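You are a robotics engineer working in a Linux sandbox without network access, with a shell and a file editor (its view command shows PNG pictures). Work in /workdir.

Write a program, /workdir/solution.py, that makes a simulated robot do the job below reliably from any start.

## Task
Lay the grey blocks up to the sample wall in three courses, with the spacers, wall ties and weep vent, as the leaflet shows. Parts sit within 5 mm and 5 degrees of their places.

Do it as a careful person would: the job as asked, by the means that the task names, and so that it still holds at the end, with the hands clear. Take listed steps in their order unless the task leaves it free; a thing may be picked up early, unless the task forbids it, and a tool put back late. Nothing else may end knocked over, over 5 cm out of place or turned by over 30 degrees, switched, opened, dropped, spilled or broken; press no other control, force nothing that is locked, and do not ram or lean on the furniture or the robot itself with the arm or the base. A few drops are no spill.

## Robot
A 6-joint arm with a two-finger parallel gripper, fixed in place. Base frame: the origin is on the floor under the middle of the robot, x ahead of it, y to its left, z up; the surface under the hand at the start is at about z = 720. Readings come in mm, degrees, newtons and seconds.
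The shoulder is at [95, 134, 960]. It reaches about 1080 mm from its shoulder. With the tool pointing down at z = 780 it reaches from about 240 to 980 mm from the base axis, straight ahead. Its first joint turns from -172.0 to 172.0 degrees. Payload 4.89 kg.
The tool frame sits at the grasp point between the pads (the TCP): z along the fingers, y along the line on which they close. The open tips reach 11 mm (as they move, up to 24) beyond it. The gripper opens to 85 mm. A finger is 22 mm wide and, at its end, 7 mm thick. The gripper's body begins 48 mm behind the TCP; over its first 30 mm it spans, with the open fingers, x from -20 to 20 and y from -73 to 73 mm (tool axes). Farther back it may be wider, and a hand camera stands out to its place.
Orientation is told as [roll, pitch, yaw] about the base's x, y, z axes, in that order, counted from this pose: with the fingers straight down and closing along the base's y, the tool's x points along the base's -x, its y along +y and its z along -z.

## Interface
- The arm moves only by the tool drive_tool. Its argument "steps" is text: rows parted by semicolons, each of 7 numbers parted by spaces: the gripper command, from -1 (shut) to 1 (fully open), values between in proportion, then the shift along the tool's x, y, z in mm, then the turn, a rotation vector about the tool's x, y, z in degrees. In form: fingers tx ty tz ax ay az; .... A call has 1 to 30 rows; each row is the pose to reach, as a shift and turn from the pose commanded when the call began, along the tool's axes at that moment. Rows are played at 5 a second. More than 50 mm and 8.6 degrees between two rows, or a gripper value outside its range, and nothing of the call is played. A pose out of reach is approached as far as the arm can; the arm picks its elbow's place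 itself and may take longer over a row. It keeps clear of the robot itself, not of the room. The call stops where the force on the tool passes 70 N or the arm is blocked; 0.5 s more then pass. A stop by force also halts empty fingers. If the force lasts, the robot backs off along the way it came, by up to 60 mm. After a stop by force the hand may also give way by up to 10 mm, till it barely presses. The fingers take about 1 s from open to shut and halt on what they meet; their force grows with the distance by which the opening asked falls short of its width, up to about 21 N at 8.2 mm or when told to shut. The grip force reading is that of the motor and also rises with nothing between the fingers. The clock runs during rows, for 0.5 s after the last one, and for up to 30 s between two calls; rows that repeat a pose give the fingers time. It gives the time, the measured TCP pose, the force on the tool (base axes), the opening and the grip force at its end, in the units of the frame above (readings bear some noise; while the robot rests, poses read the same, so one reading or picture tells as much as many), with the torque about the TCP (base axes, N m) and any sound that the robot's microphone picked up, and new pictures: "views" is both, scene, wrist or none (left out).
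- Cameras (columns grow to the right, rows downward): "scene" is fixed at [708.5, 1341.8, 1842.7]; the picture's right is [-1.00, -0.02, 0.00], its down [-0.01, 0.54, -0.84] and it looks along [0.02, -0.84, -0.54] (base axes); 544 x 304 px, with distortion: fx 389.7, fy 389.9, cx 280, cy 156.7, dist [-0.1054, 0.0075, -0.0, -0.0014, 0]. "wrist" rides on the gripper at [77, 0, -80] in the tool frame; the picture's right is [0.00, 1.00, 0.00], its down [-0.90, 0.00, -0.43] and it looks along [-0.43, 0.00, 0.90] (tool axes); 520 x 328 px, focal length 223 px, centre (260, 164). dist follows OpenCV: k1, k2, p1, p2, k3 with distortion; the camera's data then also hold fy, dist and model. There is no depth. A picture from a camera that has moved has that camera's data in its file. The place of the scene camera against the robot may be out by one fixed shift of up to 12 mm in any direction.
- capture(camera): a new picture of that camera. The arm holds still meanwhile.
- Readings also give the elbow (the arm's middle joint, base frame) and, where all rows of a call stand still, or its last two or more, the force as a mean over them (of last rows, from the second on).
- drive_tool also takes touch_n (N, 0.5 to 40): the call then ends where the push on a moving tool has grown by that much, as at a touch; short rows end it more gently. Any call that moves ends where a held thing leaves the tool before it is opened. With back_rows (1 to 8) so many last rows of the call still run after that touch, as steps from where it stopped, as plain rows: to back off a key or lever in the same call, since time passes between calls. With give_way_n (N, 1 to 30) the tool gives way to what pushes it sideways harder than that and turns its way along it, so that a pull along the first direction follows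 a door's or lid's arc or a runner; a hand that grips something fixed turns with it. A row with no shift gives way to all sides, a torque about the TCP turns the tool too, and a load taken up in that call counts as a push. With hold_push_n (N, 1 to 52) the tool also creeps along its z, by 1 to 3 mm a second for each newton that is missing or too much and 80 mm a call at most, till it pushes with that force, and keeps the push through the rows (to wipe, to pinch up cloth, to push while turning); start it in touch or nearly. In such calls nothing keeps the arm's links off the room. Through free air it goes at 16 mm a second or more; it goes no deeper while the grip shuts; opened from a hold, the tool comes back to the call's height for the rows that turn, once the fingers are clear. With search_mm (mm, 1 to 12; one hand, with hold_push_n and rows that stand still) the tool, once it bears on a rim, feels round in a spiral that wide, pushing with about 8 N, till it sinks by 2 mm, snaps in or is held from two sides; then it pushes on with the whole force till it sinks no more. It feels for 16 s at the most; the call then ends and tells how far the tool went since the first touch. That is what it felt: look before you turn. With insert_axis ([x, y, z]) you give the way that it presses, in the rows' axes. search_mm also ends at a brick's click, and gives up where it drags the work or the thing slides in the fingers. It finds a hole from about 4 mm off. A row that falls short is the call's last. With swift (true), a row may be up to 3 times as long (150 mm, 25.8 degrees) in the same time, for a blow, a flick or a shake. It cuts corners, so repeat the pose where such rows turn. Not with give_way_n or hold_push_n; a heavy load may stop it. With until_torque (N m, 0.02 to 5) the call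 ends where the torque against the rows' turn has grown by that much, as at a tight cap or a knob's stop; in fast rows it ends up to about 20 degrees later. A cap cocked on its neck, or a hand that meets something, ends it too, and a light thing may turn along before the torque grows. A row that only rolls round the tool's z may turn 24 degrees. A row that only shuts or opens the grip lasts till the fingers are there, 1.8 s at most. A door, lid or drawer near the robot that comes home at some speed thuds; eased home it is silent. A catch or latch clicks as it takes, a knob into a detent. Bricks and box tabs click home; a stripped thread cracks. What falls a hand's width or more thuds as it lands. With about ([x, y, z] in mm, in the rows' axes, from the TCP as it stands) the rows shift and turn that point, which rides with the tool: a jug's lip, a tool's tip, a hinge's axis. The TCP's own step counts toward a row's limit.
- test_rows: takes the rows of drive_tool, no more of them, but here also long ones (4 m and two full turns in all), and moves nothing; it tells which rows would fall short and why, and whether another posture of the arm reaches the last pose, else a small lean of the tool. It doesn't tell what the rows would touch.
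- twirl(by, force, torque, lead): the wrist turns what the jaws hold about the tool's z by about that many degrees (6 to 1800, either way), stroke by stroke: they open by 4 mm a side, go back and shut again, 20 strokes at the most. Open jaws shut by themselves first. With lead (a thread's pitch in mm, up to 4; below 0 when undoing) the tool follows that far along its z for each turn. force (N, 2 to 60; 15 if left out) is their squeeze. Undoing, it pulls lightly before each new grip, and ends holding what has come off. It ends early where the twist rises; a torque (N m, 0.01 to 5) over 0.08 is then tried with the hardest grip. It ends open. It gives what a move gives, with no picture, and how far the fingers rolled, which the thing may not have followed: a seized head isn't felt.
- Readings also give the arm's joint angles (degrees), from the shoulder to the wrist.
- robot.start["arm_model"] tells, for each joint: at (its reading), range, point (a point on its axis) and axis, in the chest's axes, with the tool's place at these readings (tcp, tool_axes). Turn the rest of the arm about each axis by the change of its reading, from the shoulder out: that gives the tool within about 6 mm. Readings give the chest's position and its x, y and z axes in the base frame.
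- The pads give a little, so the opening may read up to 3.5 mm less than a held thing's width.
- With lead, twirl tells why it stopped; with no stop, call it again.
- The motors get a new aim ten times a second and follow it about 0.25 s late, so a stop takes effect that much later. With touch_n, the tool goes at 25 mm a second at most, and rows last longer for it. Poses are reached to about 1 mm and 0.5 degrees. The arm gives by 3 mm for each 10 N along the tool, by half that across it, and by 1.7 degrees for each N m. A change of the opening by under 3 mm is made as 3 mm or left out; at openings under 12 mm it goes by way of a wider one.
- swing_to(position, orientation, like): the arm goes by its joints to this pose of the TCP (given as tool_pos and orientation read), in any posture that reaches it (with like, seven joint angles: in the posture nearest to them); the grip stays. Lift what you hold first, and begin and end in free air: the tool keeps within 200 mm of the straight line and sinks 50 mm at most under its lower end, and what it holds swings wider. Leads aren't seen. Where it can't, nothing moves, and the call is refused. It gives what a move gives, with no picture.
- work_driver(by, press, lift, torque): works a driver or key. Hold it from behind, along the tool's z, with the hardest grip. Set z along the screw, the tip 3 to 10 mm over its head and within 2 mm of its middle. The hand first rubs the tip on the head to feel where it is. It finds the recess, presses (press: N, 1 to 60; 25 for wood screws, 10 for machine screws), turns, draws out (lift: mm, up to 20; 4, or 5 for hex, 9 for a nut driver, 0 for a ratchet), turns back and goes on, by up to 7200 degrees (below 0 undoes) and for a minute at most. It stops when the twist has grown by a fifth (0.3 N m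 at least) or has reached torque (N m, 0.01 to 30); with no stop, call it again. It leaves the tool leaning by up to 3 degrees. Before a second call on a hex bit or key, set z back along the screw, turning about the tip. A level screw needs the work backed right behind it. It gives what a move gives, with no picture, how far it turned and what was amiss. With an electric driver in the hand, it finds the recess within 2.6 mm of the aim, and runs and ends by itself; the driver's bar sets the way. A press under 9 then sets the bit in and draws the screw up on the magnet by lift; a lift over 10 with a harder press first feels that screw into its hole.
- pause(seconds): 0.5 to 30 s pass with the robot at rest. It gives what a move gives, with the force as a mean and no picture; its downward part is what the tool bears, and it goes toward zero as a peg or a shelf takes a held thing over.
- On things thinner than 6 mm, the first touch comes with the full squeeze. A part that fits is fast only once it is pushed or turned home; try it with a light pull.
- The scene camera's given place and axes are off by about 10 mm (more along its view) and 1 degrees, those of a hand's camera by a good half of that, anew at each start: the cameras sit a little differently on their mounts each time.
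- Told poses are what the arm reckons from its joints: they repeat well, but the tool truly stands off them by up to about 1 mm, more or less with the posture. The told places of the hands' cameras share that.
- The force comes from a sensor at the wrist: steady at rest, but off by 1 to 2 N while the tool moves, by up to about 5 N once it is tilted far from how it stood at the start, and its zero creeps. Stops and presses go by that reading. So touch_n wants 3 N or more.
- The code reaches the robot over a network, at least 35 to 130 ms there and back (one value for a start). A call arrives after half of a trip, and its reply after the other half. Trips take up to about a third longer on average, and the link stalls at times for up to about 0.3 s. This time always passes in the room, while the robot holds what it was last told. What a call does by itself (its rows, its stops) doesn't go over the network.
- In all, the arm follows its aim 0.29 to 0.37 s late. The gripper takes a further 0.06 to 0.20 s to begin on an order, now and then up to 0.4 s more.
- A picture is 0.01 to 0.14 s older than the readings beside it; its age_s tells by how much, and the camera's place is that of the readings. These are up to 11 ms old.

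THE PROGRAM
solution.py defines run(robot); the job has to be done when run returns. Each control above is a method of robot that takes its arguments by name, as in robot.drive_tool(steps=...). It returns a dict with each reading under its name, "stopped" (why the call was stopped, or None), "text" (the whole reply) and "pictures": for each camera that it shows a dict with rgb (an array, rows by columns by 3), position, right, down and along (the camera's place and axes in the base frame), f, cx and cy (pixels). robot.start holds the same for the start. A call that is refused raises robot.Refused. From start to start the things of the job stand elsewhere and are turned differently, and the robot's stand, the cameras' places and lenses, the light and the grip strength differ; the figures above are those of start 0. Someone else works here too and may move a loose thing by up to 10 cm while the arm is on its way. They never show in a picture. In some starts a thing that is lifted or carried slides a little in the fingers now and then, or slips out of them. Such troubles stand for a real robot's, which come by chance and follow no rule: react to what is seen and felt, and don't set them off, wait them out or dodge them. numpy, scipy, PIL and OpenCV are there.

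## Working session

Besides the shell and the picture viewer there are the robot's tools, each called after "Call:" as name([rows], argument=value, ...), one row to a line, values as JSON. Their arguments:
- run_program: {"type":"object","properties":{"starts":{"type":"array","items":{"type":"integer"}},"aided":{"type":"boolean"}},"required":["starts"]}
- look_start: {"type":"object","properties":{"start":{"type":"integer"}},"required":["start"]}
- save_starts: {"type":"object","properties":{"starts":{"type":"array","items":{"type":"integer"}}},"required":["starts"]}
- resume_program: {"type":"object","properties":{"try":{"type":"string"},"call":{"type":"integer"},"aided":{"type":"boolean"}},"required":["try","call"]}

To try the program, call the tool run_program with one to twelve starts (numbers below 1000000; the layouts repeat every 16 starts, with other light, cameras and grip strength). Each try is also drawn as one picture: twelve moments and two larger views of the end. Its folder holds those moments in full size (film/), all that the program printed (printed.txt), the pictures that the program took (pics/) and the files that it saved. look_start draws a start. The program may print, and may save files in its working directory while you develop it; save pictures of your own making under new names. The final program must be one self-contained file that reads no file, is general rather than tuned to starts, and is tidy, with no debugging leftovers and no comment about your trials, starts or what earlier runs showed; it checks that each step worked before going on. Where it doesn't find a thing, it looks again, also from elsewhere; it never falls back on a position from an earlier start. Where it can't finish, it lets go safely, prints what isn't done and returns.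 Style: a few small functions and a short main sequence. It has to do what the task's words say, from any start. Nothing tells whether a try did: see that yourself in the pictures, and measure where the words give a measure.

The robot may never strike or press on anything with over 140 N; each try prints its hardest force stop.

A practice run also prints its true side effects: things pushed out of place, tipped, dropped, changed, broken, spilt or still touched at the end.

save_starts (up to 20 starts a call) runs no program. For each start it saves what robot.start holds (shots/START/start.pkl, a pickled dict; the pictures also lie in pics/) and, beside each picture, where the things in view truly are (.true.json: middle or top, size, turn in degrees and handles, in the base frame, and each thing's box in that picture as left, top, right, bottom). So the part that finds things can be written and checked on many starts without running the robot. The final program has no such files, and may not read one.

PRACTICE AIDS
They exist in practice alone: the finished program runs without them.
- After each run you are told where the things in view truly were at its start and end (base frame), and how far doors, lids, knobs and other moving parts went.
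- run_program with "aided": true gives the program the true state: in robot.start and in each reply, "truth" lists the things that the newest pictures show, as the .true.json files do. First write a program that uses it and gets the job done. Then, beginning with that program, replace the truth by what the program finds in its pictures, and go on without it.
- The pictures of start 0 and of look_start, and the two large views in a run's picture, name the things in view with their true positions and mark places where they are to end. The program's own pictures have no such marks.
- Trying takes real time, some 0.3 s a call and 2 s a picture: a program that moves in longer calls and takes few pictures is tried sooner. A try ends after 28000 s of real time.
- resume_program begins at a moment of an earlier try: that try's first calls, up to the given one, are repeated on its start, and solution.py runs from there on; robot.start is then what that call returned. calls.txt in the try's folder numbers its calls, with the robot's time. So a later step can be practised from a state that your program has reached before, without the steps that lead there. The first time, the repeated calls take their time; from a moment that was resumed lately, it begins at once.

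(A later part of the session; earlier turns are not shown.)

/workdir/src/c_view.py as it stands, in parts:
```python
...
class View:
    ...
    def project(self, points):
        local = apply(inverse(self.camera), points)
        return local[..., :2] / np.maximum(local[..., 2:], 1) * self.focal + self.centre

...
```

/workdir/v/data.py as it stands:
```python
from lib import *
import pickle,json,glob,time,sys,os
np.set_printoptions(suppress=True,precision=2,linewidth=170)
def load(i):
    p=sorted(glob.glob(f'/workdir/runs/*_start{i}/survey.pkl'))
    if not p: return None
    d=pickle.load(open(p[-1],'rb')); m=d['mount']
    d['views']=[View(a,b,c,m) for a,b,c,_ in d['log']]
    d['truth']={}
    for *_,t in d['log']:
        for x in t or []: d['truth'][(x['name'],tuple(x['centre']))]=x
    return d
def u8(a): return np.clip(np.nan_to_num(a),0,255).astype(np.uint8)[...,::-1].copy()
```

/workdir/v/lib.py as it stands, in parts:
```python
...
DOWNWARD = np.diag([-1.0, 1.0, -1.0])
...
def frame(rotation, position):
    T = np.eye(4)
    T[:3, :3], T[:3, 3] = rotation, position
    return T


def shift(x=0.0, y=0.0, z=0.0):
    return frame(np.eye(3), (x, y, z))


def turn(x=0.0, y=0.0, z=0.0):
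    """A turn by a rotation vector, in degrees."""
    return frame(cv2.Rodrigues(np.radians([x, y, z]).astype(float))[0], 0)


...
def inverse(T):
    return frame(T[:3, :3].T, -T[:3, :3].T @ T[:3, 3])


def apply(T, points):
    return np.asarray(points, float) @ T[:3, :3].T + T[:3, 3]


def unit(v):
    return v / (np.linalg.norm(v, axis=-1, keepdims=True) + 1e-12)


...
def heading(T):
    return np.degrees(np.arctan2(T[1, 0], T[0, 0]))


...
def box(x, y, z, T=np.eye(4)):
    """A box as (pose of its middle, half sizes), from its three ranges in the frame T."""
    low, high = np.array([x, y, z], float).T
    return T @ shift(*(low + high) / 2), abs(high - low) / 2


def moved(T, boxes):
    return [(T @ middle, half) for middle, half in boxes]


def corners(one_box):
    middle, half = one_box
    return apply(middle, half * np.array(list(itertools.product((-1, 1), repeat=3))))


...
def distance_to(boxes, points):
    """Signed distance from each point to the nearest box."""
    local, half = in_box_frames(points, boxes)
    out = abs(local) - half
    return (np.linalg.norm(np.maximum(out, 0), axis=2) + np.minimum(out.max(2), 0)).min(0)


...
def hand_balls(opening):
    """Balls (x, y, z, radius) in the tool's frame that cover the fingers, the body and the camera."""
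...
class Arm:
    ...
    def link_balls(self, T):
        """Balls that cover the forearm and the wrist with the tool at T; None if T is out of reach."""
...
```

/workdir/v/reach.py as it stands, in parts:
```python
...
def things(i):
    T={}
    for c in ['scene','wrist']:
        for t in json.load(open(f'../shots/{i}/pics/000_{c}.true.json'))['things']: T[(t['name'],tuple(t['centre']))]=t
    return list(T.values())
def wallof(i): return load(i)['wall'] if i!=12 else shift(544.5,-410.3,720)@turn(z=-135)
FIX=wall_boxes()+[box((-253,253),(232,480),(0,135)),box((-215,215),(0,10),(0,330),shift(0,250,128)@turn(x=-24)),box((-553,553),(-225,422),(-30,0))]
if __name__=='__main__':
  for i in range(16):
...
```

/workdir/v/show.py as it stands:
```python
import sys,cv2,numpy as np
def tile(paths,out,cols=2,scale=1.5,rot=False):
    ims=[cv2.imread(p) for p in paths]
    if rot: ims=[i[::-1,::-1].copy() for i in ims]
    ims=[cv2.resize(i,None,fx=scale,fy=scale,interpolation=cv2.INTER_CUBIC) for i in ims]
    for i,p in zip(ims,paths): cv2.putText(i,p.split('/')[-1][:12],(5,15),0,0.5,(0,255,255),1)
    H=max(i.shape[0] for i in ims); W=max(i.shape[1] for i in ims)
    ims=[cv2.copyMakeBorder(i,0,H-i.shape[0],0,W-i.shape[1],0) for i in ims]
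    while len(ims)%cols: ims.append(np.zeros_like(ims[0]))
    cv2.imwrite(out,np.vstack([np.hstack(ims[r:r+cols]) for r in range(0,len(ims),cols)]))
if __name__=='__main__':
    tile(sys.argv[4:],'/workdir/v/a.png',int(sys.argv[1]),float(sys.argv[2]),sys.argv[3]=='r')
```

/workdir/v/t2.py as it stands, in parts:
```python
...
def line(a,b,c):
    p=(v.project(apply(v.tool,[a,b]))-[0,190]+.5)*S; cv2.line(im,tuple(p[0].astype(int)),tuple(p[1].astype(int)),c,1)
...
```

View /workdir/v/a.png

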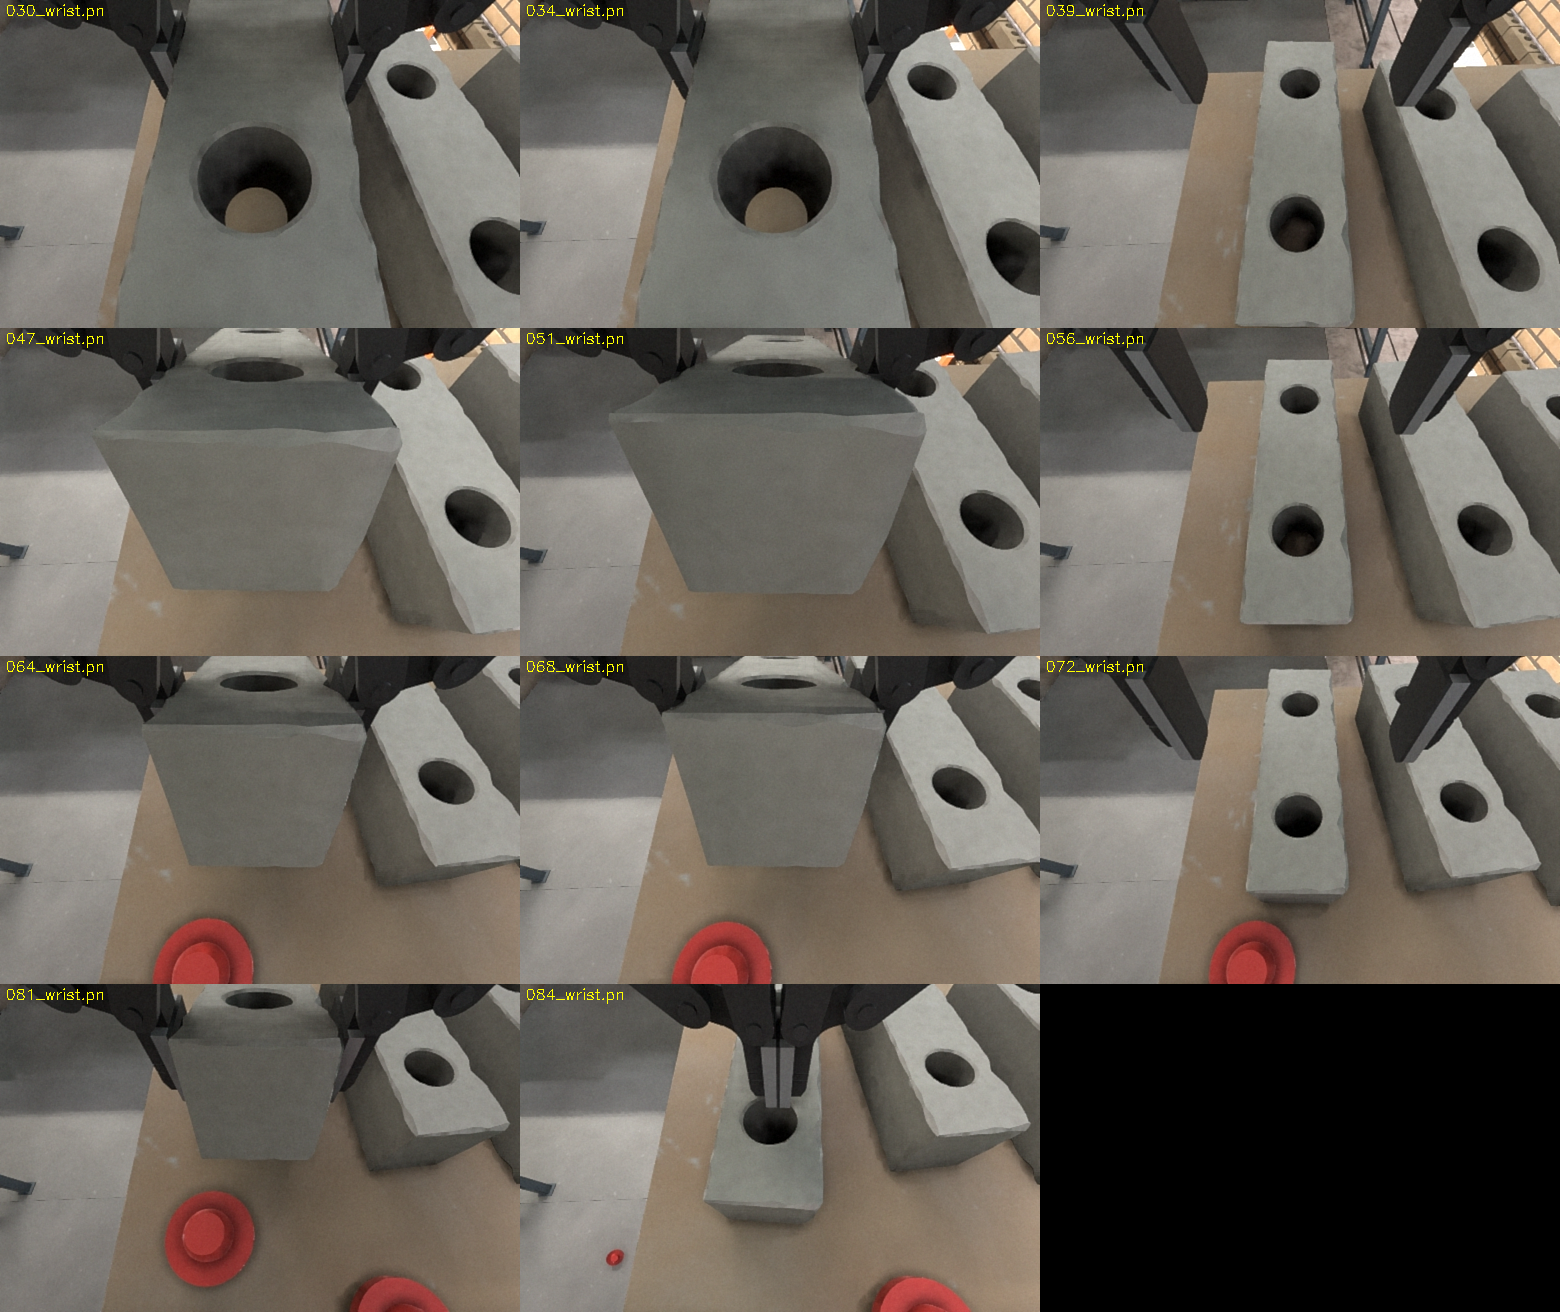

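```bash
cd /workdir/v; cat > reach2.py <<'EOF'
from reach import *
for i in range(16):
    w=wallof(i); fix=moved(w,FIX)
    bl=sorted([t for t in things(i) if t['name']=='slim block'],key=lambda t:np.hypot(t['centre'][0]-60,t['centre'][1]))
    print(i,'robot',apply(inverse(w),arm.shoulder)[:2].round(),[ (tuple(apply(inverse(w),t['centre'])[:2].round().astype(int).tolist()),round(np.hypot(t['centre'][0]-60,t['centre'][1]))) for t in bl])
    for t in bl:
        B=shift(*t['centre'][:2],720)@turn(z=t['yaw']); r=np.hypot(t['centre'][0]-60,t['centre'][1])
        if r<915: continue
        if (B[:3,0]@(B[:3,3]-arm.shoulder))<0: B=B@turn(z=180)
        out=[]
        for x in (0,-40,-80):
          ok=[]
          for roll in range(0,65,5):
            for p,sg,flip in itertools.product(range(-20,71,5),(1,-1),(0,180)):
                T=B@shift(x,0,45)@turn(x=sg*roll)@turn(y=-p)@turn(z=flip)@frame(DOWNWARD,0)
                L=arm.link_balls(T)
                if L is None: continue
                H=hand_balls(80); P=np.vstack([np.c_[apply(T,H[:,:3]),H[:,3]],L])
                c=(distance_to(fix,P[:,:3])-P[:,3]).min()
                if c>5: ok.append((roll,p,flip,round(c)))
            if ok: break
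          out.append((x,min(ok,key=lambda o:abs(o[1])) if ok else None))
        ang=np.degrees(np.arccos(B[:2,0]@unit((B[:3,3]-arm.shoulder)[:2])))*np.sign(np.cross(B[:3,3]-arm.shoulder,B[:3,0])[2])
        print('     ',apply(inverse(w),B[:3,3])[:2].round(),round(r),'off radial',round(ang),'yaw',round((heading(B)-heading(w))%360),out)
EOF
python3 reach2.py
```

```text
0 robot [ 252. -582.] [((268, -165), 417), ((-426, -124), 818), ((-404, -23), 862), ((-390, 83), 924), ((-376, 245), 1038)]
      [-390.   83.] 924 off radial 50 yaw 184 [(0, (0, 5, 0, 31)), (-40, (0, 0, 0, 32)), (-80, (0, 0, 0, 7))]
      [-376.  245.] 1038 off radial 53 yaw 180 [(0, None), (-40, (20, 15, 180, 15)), (-80, (25, 0, 180, 12))]
1 robot [ 250. -584.] [((431, -163), 458), ((-448, -125), 835), ((-416, -30), 867), ((-440, 54), 940), ((-345, 162), 955)]
      [-440.   54.] 940 off radial 43 yaw 180 [(0, (0, 10, 0, 30)), (-40, (0, 0, 0, 32)), (-80, (0, 0, 0, 32))]
      [-345.  162.] 955 off radial 65 yaw 194 [(0, (0, 25, 0, 8)), (-40, (0, 15, 180, 19)), (-80, (5, 0, 180, 10))]
2 robot [ 151. -583.] [((406, -149), 504), ((-421, -155), 714), ((-431, -24), 807), ((-412, 73), 864), ((-387, 218), 965)]
      [-387.  218.] 965 off radial 57 yaw 181 [(0, (0, 25, 180, 29)), (-40, (0, 15, 180, 27)), (-80, (0, 5, 180, 7))]
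3 robot [ 303. -582.] [((361, -171), 414), ((-391, -159), 813), ((-403, -55), 881), ((-361, 57), 921), ((-337, 272), 1067)]
      [-361.   57.] 921 off radial 37 yaw 173 [(0, (0, 0, 0, 32)), (-40, (0, 0, 0, 32)), (-80, (0, 0, 0, 32))]
      [-337.  272.] 1067 off radial -10 yaw 117 [(0, None), (-40, None), (-80, (5, 35, 0, 6))]
4 robot [ 253. -632.] [((423, -149), 512), ((-357, -61), 835), ((-445, -160), 842), ((-361, 24), 899), ((-363, 232), 1061)]
      [-363.  232.] 1061 off radial 52 yaw 177 [(0, None), (-40, None), (-80, (35, 0, 180, 5))]
5 robot [ 152. -632.] [((397, -130), 559), ((-419, -150), 748), ((-394, -38), 808), ((-370, 54), 863), ((-307, 234), 981)]
      [-307.  234.] 981 off radial 24 yaw 142 [(0, (30, 10, 0, 8)), (-40, None), (-80, None)]
6 robot [ 196. -515.] [((410, -142), 430), ((-345, -115), 673), ((-392, -43), 754), ((-413, 68), 843), ((-345, 306), 983)]
      [-345.  306.] 983 off radial -36 yaw 87 [(0, (0, 20, 0, 21)), (-40, (0, 10, 0, 23)), (-80, (0, 0, 0, 24))]
7 robot [ 203. -583.] [((435, -147), 493), ((-415, -19), 836), ((-418, 65), 897), ((-298, 275), 993), ((-438, 262), 1061)]
      [-298.  275.] 993 off radial -42 yaw 78 [(0, None), (-40, (30, 45, 0, 5)), (-80, (0, 5, 0, 32))]
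      [-438.  262.] 1061 off radial -28 yaw 99 [(0, None), (-40, (0, 50, 0, 11)), (-80, (0, 25, 0, 29))]
8 robot [ 303. -583.] [((397, -180), 414), ((-178, -169), 635), ((-390, -149), 818), ((-395, 54), 945), ((-317, 220), 1015)]
      [-395.   54.] 945 off radial 15 yaw 153 [(0, (0, 10, 0, 30)), (-40, (0, 0, 0, 32)), (-80, (0, 0, 0, 32))]
      [-317.  220.] 1015 off radial 47 yaw 175 [(0, (20, 20, 180, 13)), (-40, (35, -5, 180, 6)), (-80, None)]
9 robot [ 152. -533.] [((420, -155), 464), ((-439, -148), 706), ((-398, 24), 783), ((-317, 178), 853), ((-498, 181), 966)]
      [-498.  181.] 966 off radial -50 yaw 82 [(0, (0, 20, 0, 28)), (-40, (0, 10, 0, 30)), (-80, (0, 0, 0, 31))]
10 robot [   3. -483.] [((411, -143), 530), ((-436, -158), 547), ((-421, -36), 616), ((-430, 74), 705), ((-368, 175), 756)]
11 robot [ 203. -632.] [((383, -170), 496), ((-429, -159), 790), ((-373, -59), 813), ((-398, 49), 909), ((-368, 226), 1031)]
      [-368.  226.] 1031 off radial -65 yaw 59 [(0, None), (-40, (20, 20, 0, 13)), (-80, (15, 25, 0, 16))]
12 robot [  52. -633.] [((385, -160), 578), ((-399, -132), 674), ((-380, -40), 734), ((-387, 84), 840), ((-394, 283), 1019)]
      [-394.  283.] 1019 off radial 66 yaw 182 [(0, (20, 25, 180, 13)), (-40, (15, 25, 180, 9)), (-80, (20, 0, 180, 17))]
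13 robot [ 101. -583.] [((370, -126), 530), ((-366, -158), 631), ((-400, -29), 746), ((-424, 62), 831), ((-352, 275), 970)]
      [-352.  275.] 970 off radial -77 yaw 41 [(0, (10, 15, 0, 22)), (-40, (10, 0, 0, 24)), (-80, (10, 0, 0, 24))]
14 robot [ 302. -534.] [((326, -166), 368), ((-439, -163), 829), ((-402, -54), 852), ((-398, 66), 922), ((-339, 211), 983)]
      [-398.   66.] 922 off radial 25 yaw 164 [(0, (0, 5, 0, 30)), (-40, (0, 0, 0, 31)), (-80, (0, 0, 0, 31))]
      [-339.  211.] 983 off radial 57 yaw 188 [(0, (10, 15, 180, 21)), (-40, (10, 5, 180, 7)), (-80, None)]
15 robot [ 302. -532.] [((425, -169), 384), ((-387, -152), 787), ((-383, -39), 844), ((-320, 226), 981), ((-487, 135), 1034)]
      [-320.  226.] 981 off radial 33 yaw 162 [(0, (5, 15, 180, 8)), (-40, None), (-80, None)]
      [-487.  135.] 1034 off radial -52 yaw 88 [(0, (20, 35, 0, 13)), (-40, (10, 35, 0, 20)), (-80, (0, 35, 0, 28))]
```

```bash
cd /workdir/v; cat > ov.py <<'EOF'
from reach import *
def draw_box(im,v,b,s,col):
    c=v.project(corners(b)); c=(c+0.5)*s
    for i in range(8):
        for k in (1,2,4):
            if not i&k: cv2.line(im,tuple(c[i].astype(int)),tuple(c[i|k].astype(int)),col,1,cv2.LINE_AA)
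def sheet(items,cols,s=1.0,out='a.png'):
    ims=[]
    for v,bs,label in items:
        im=cv2.resize(u8(v.rgb),None,fx=s,fy=s,interpolation=cv2.INTER_CUBIC)
        for b in bs: draw_box(im,v,b,s,(0,255,0))
        im=im[::-1,::-1].copy(); cv2.putText(im,label,(5,15),0,0.5,(0,255,255),1); ims.append(im)
    while len(ims)%cols: ims.append(np.zeros_like(ims[0]))
    cv2.imwrite(out,np.vstack([np.hstack(ims[r:r+cols]) for r in range(0,len(ims),cols)]))
if __name__=='__main__':
    it=[]
    for i in (8,5,15,7,3,4):
        d=load(i)
        for k in (-8,-7): it.append((d['views'][k],moved(d['wall'],FIX[-3:-2]),str(i)))
    sheet(it,3)
EOF
python3 ov.py
```

```text
(no output)
```

View /workdir/v/a.png

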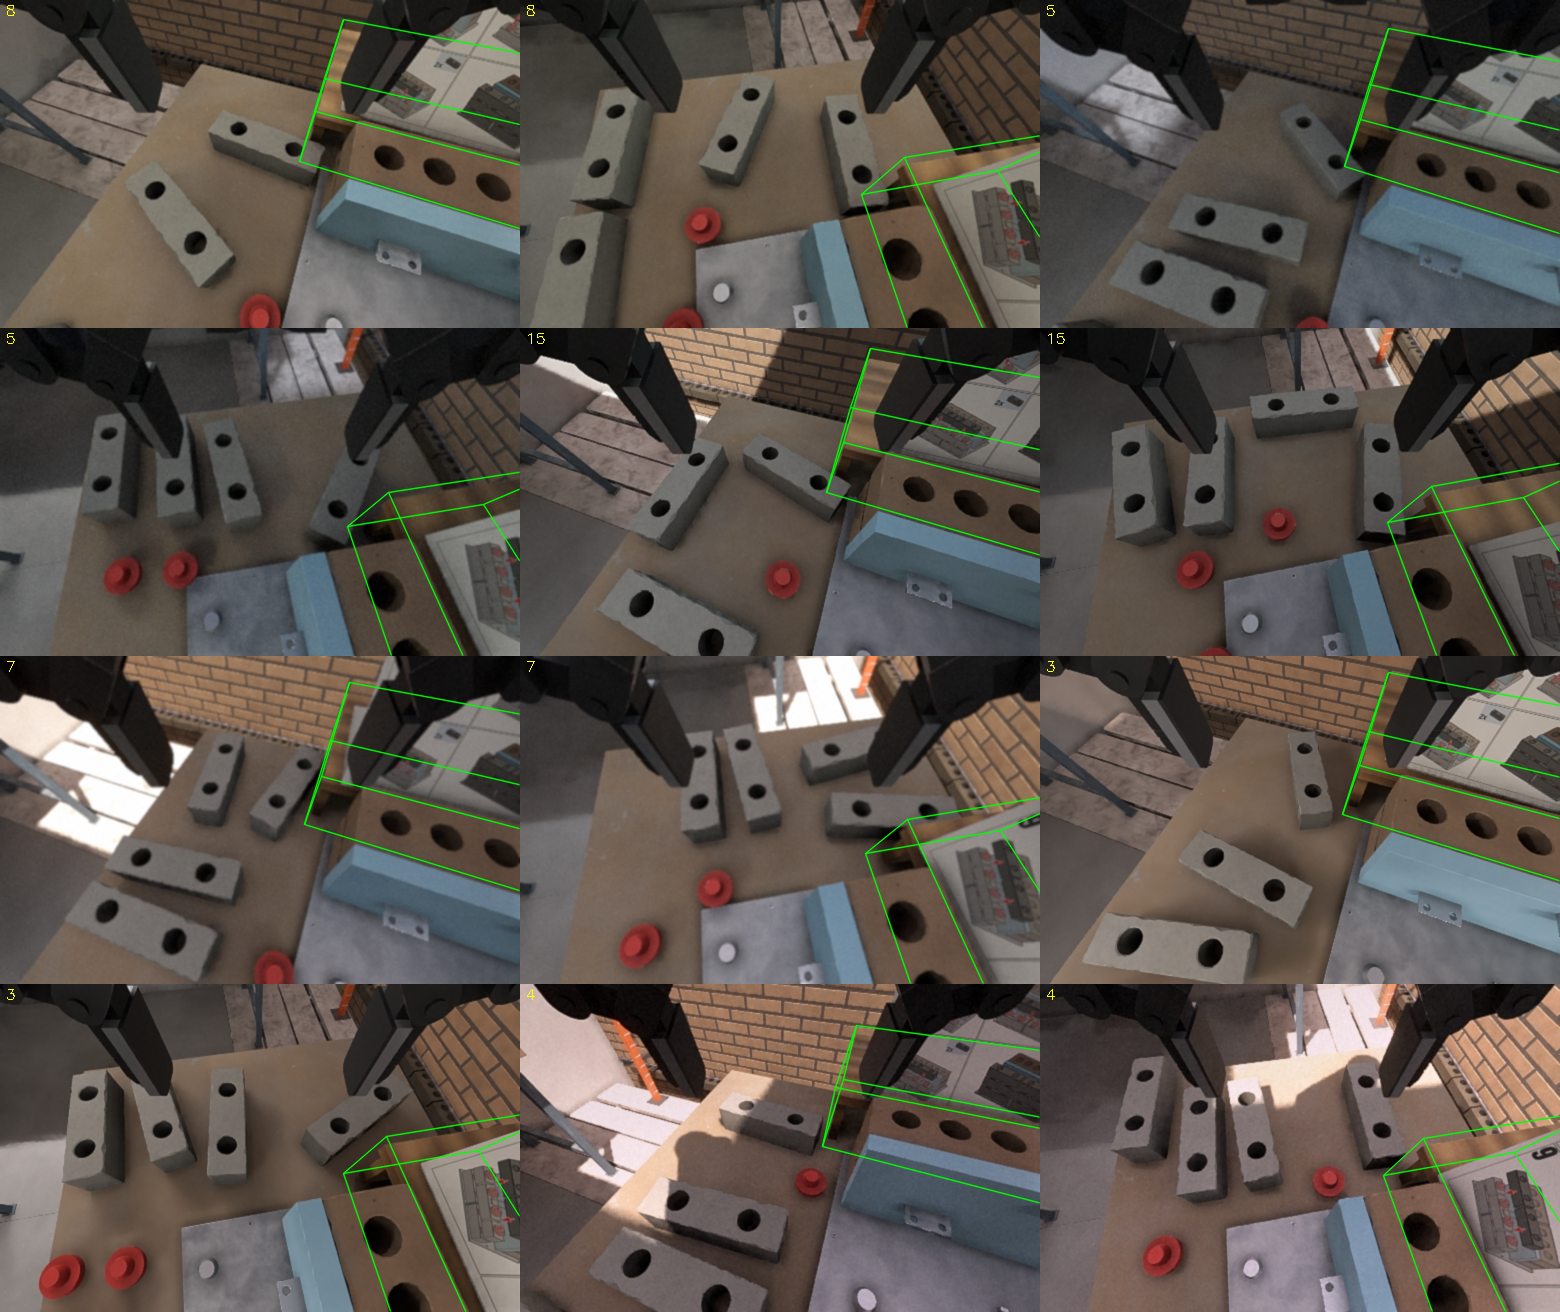

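```bash
cd /workdir/v; python3 -c "
from ov import *
it=[]
for i in range(16):
    d=load(i)
    if d: it.append((d['views'][-3],[],str(i)))
sheet(it,3,1.15)
"
```

```text
(no output)
```

View /workdir/v/a.png

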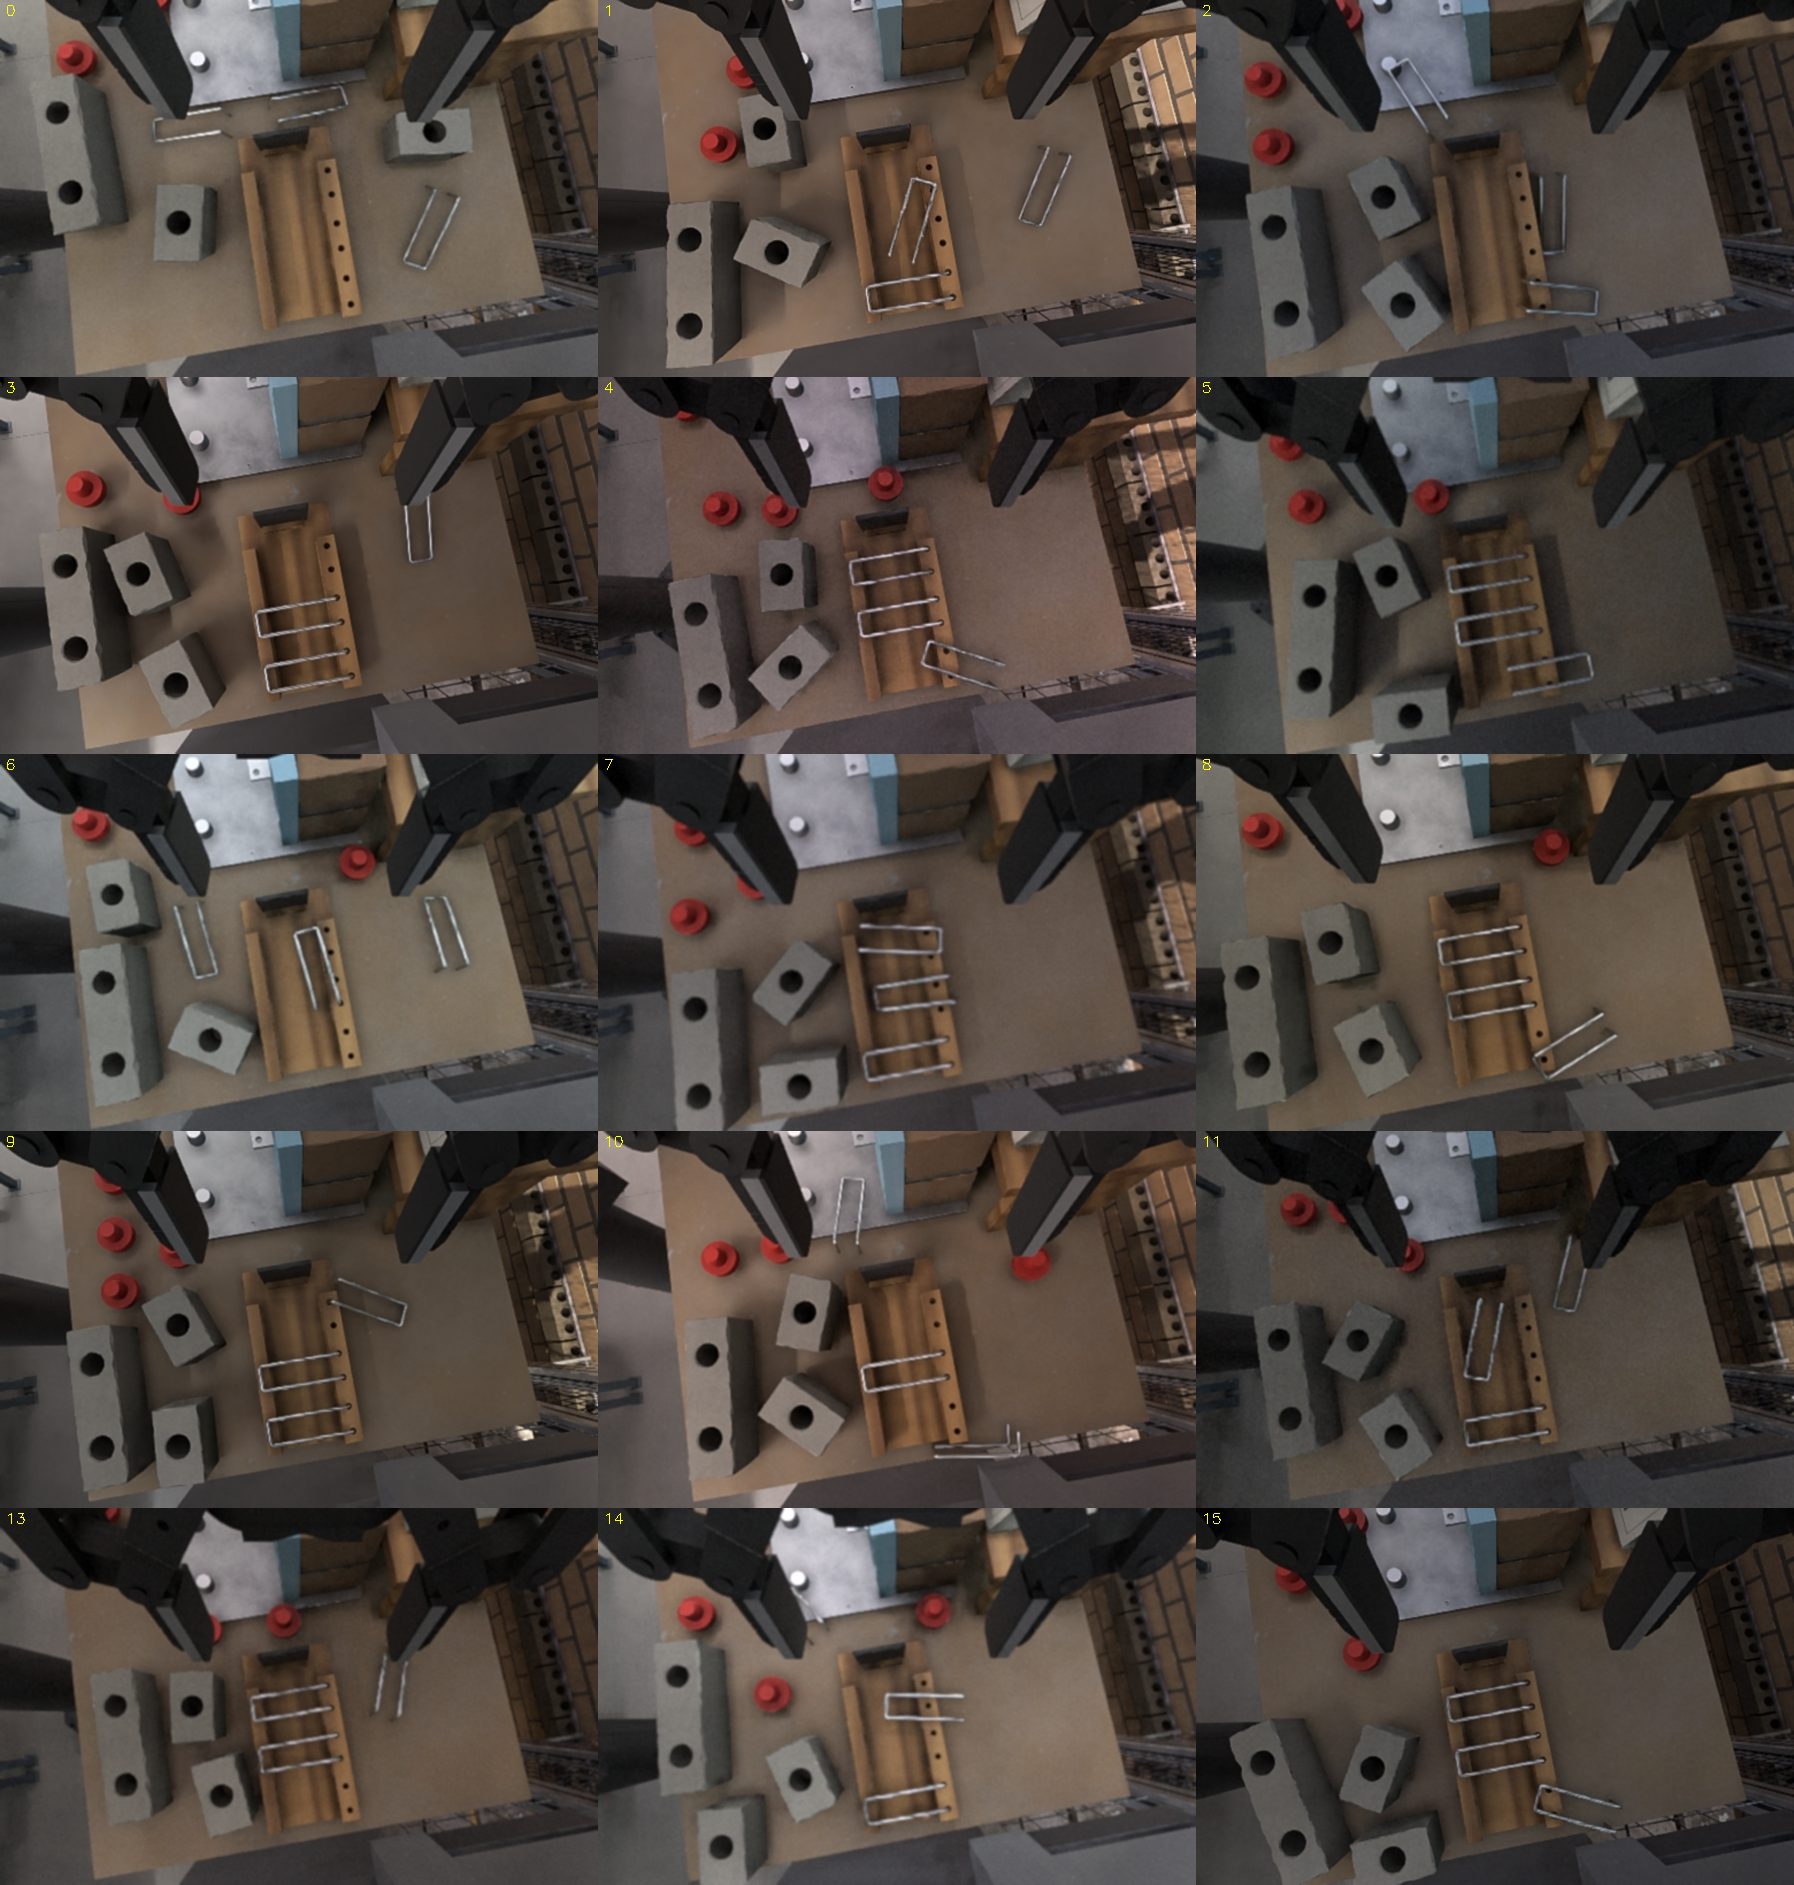

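```bash
cd /workdir/v; python3 -c "
from ov import *
it=[]
for i in (0,6):
    d=load(i)
    for k in (-5,-4,-3,-2):
        v=d['views'][k]; v.rgb=255*(v.rgb/255)**0.6
        it.append((v,moved(d['wall'],[box((574,900),(176,259),(-720,900)),box((-553,553),(-225,422),(-1,0))]),str(i)+' '+str(apply(inverse(d['wall']),v.eye).round())))
sheet(it,2,1.5)
"; python3 show.py 2 1.7 n ../shots/{0,6,10,3}/pics/000_scene.png; cp a.png b.png;  python3 -c "
from ov import *
it=[]
for i in (0,6):
    d=load(i)
    for k in (-5,-4,-3,-2):
        v=d['views'][k]; v.rgb=255*(v.rgb/255)**0.6
        it.append((v,moved(d['wall'],[box((574,900),(176,259),(-720,900)),box((-553,553),(-225,422),(-1,0))]),str(i)+' '+str(apply(inverse(d['wall']),v.eye).round())))
sheet(it,3,1.25)
"
```

```text
(no output)
```

View /workdir/v/a.png

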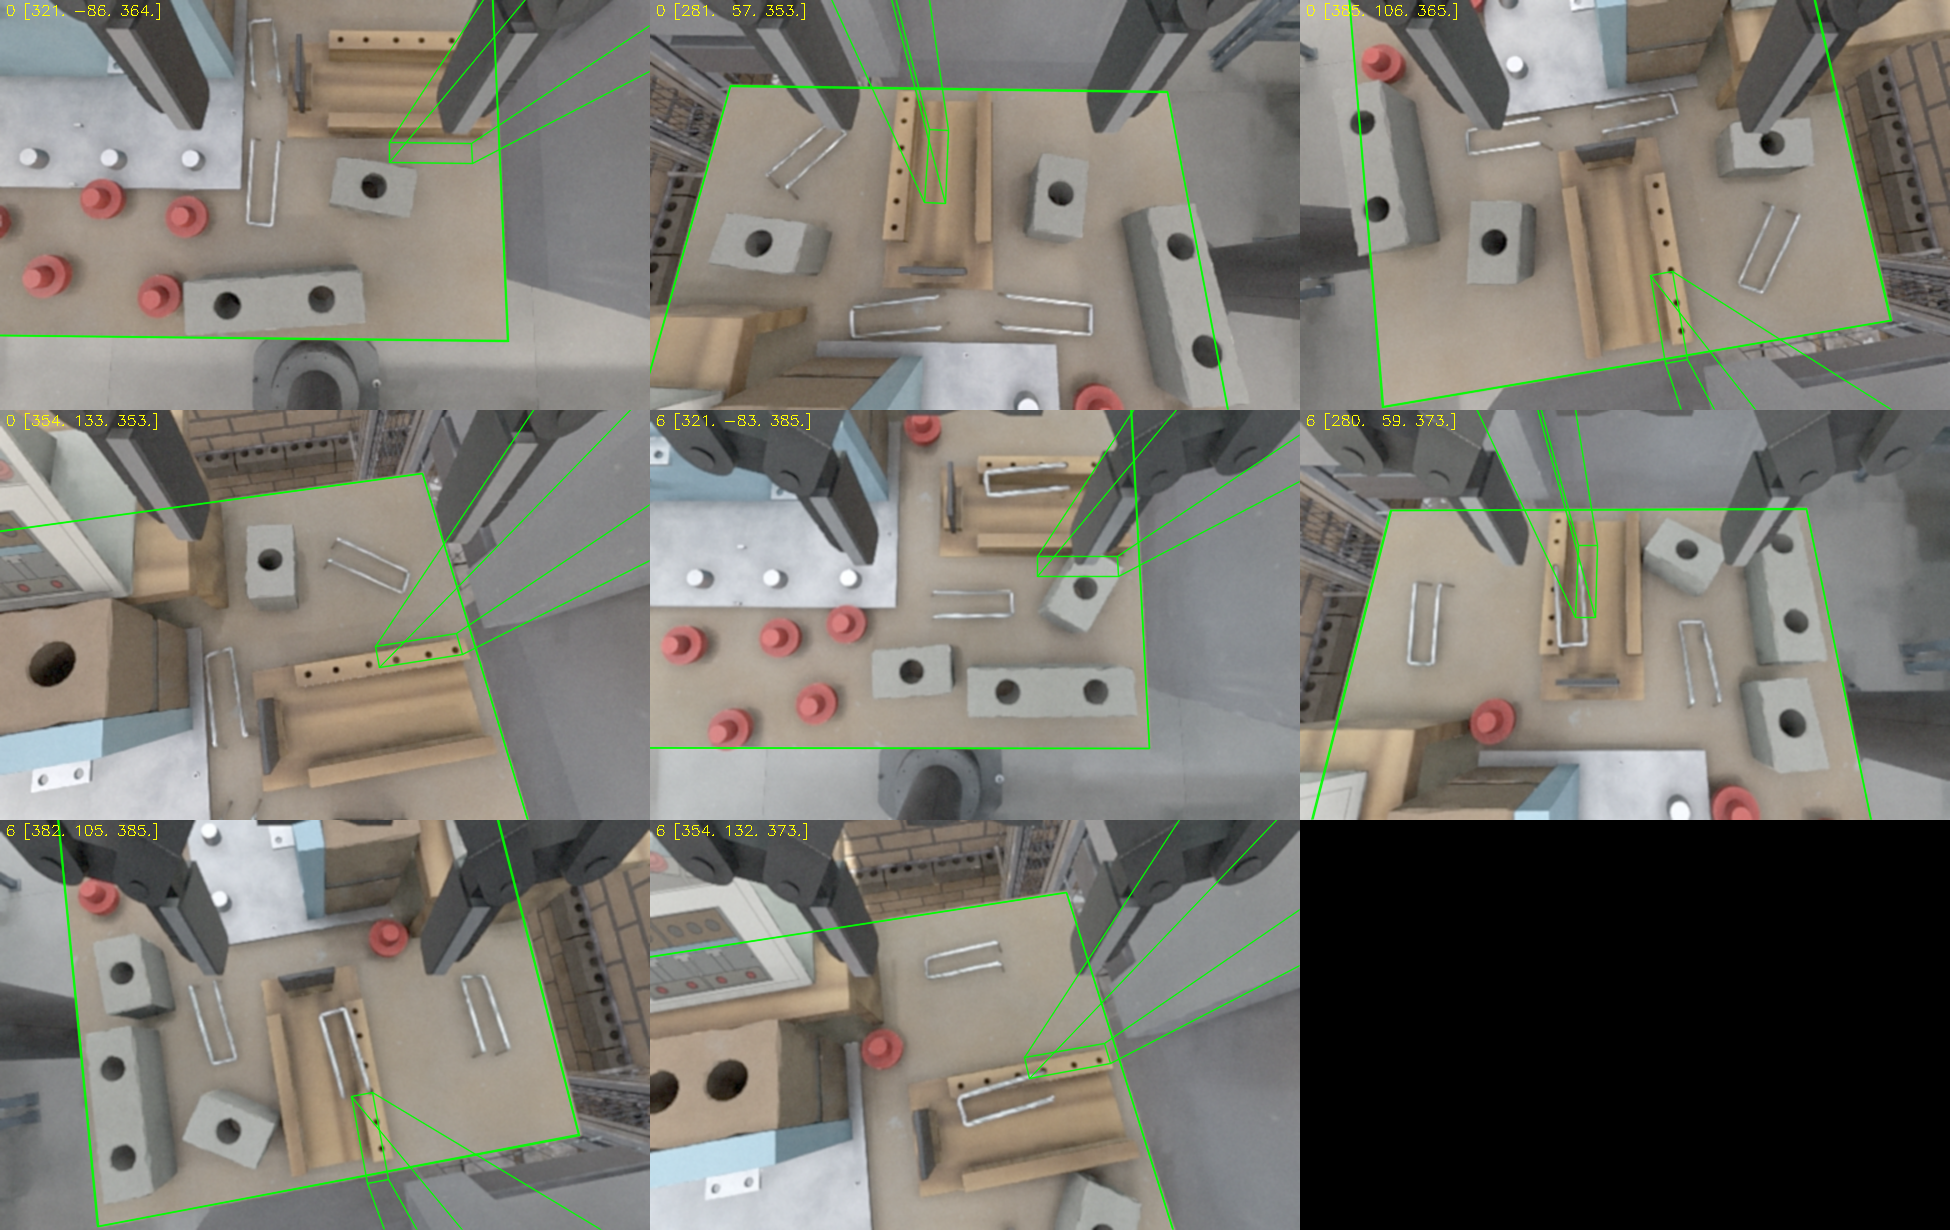

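View /workdir/v/b.png

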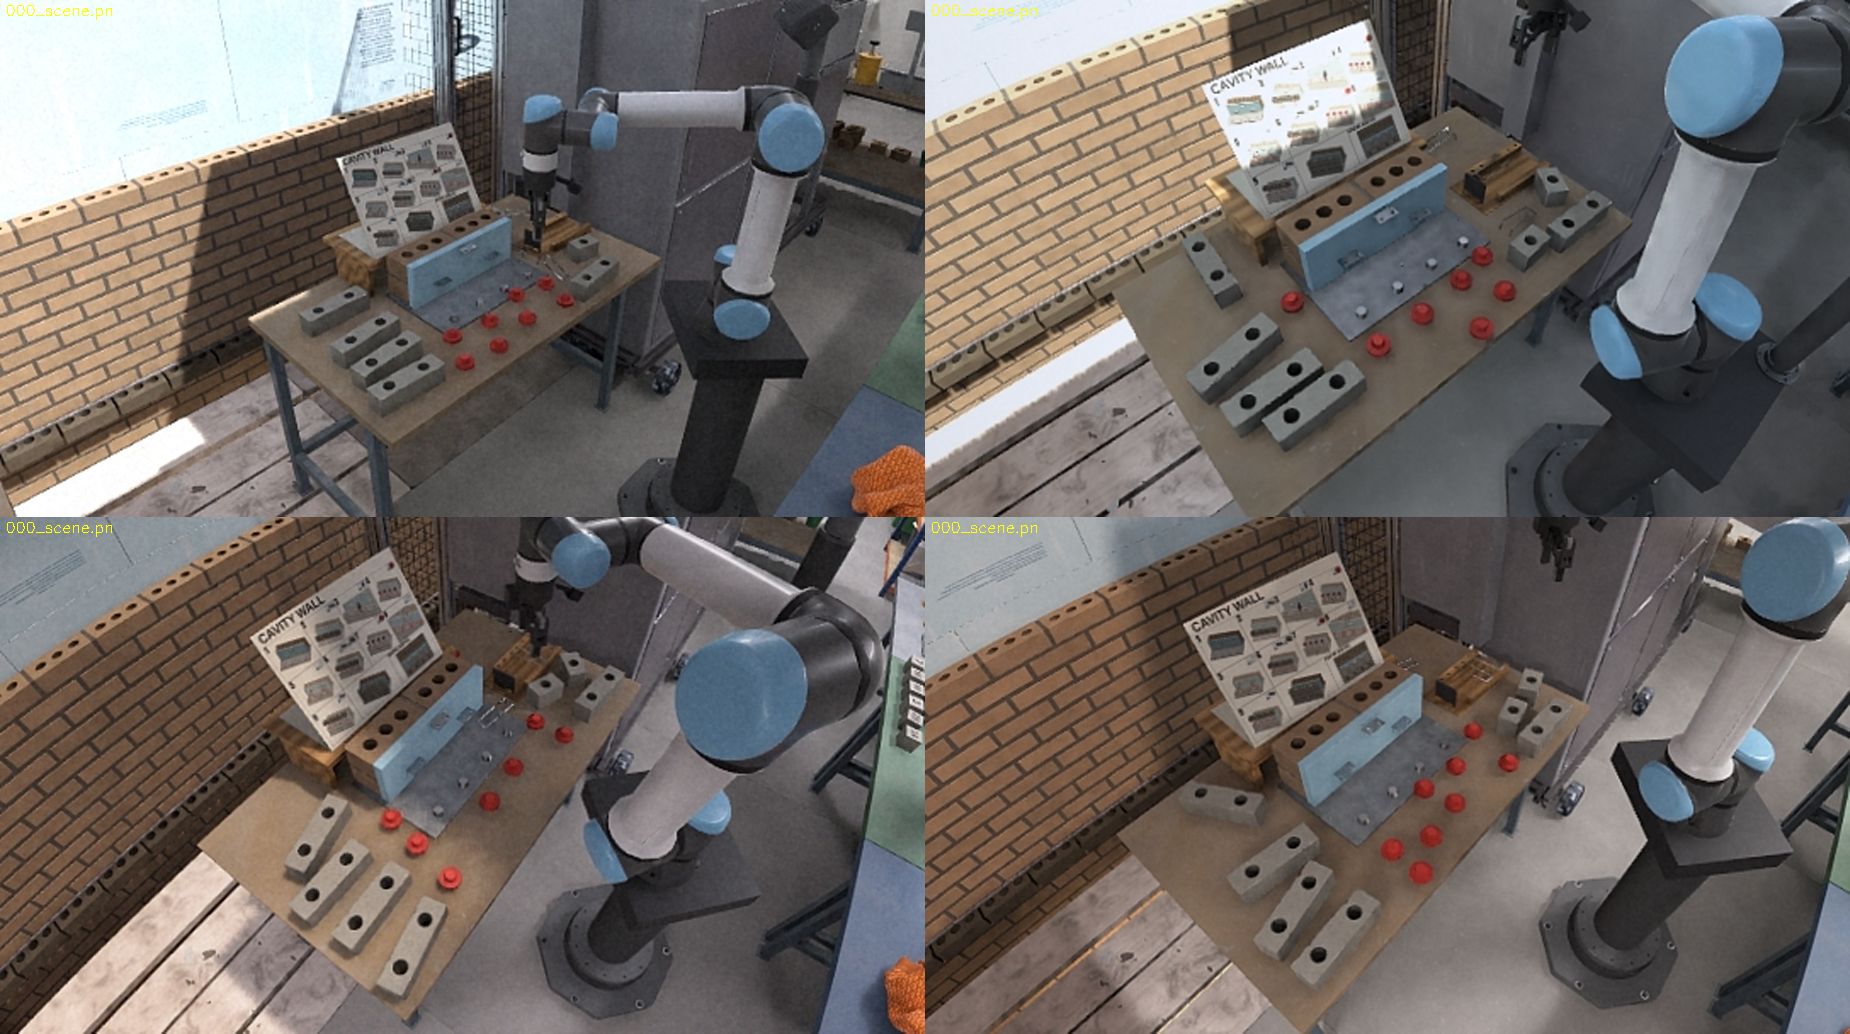

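```bash
cd /workdir/v; python3 -c "
from ov import *
def ray(d,k,px,py,s=1.25):
    v=d['views'][k]; x=519-(px/s-0.5); y=327-(py/s-0.5)
    C=inverse(d['wall'])@v.camera
    return C[:3,3], C[:3,:3]@np.r_[(np.array([x,y])-v.centre)/v.focal,1]
d=load(0); e=load(6)
rs=[ray(d,-5,510,279),ray(d,-5,648,322),ray(d,-4,1200-650,70),ray(d,-4,1225-650,5),ray(e,-5,1160-650,692-410),ray(e,-5,1298-650,728-410)]
for o,r in rs:
    print(o,[ (u,(o+r*(u-o[0])/r[0]).round().tolist()) for u in (600,650,700,750)])
it=[]
for i,k in ((0,-4),(6,-4),(3,-4),(10,-4)):
    d=load(i); v=d['views'][k]; v.rgb=255*(v.rgb/255)**0.6
    it.append((v,moved(d['wall'],[box((u,u),(-190,176),(-600,300)) for u in (650,)]),str(i)))
sheet(it,2,1.8)
"
```

```text
[321.47 -86.34 364.  ] [(600, [600.0, -159.0, -63.0]), (650, [650.0, -172.0, -140.0]), (700, [700.0, -185.0, -217.0]), (750, [750.0, -198.0, -293.0])]
[321.47 -86.34 364.  ] [(600, [600.0, -163.0, 116.0]), (650, [650.0, -177.0, 72.0]), (700, [700.0, -191.0, 27.0]), (750, [750.0, -205.0, -17.0])]
[281.29  57.35 353.35] [(600, [600.0, -288.0, -8.0]), (650, [650.0, -342.0, -65.0]), (700, [700.0, -396.0, -122.0]), (750, [750.0, -451.0, -179.0])]
[281.29  57.35 353.35] [(600, [600.0, -235.0, 97.0]), (650, [650.0, -281.0, 56.0]), (700, [700.0, -327.0, 16.0]), (750, [750.0, -373.0, -24.0])]
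[320.51 -82.59 384.72] [(600, [600.0, -159.0, -44.0]), (650, [650.0, -173.0, -121.0]), (700, [700.0, -186.0, -197.0]), (750, [750.0, -200.0, -274.0])]
[320.51 -82.59 384.72] [(600, [600.0, -157.0, 136.0]), (650, [650.0, -171.0, 92.0]), (700, [700.0, -184.0, 47.0]), (750, [750.0, -197.0, 3.0])]
```

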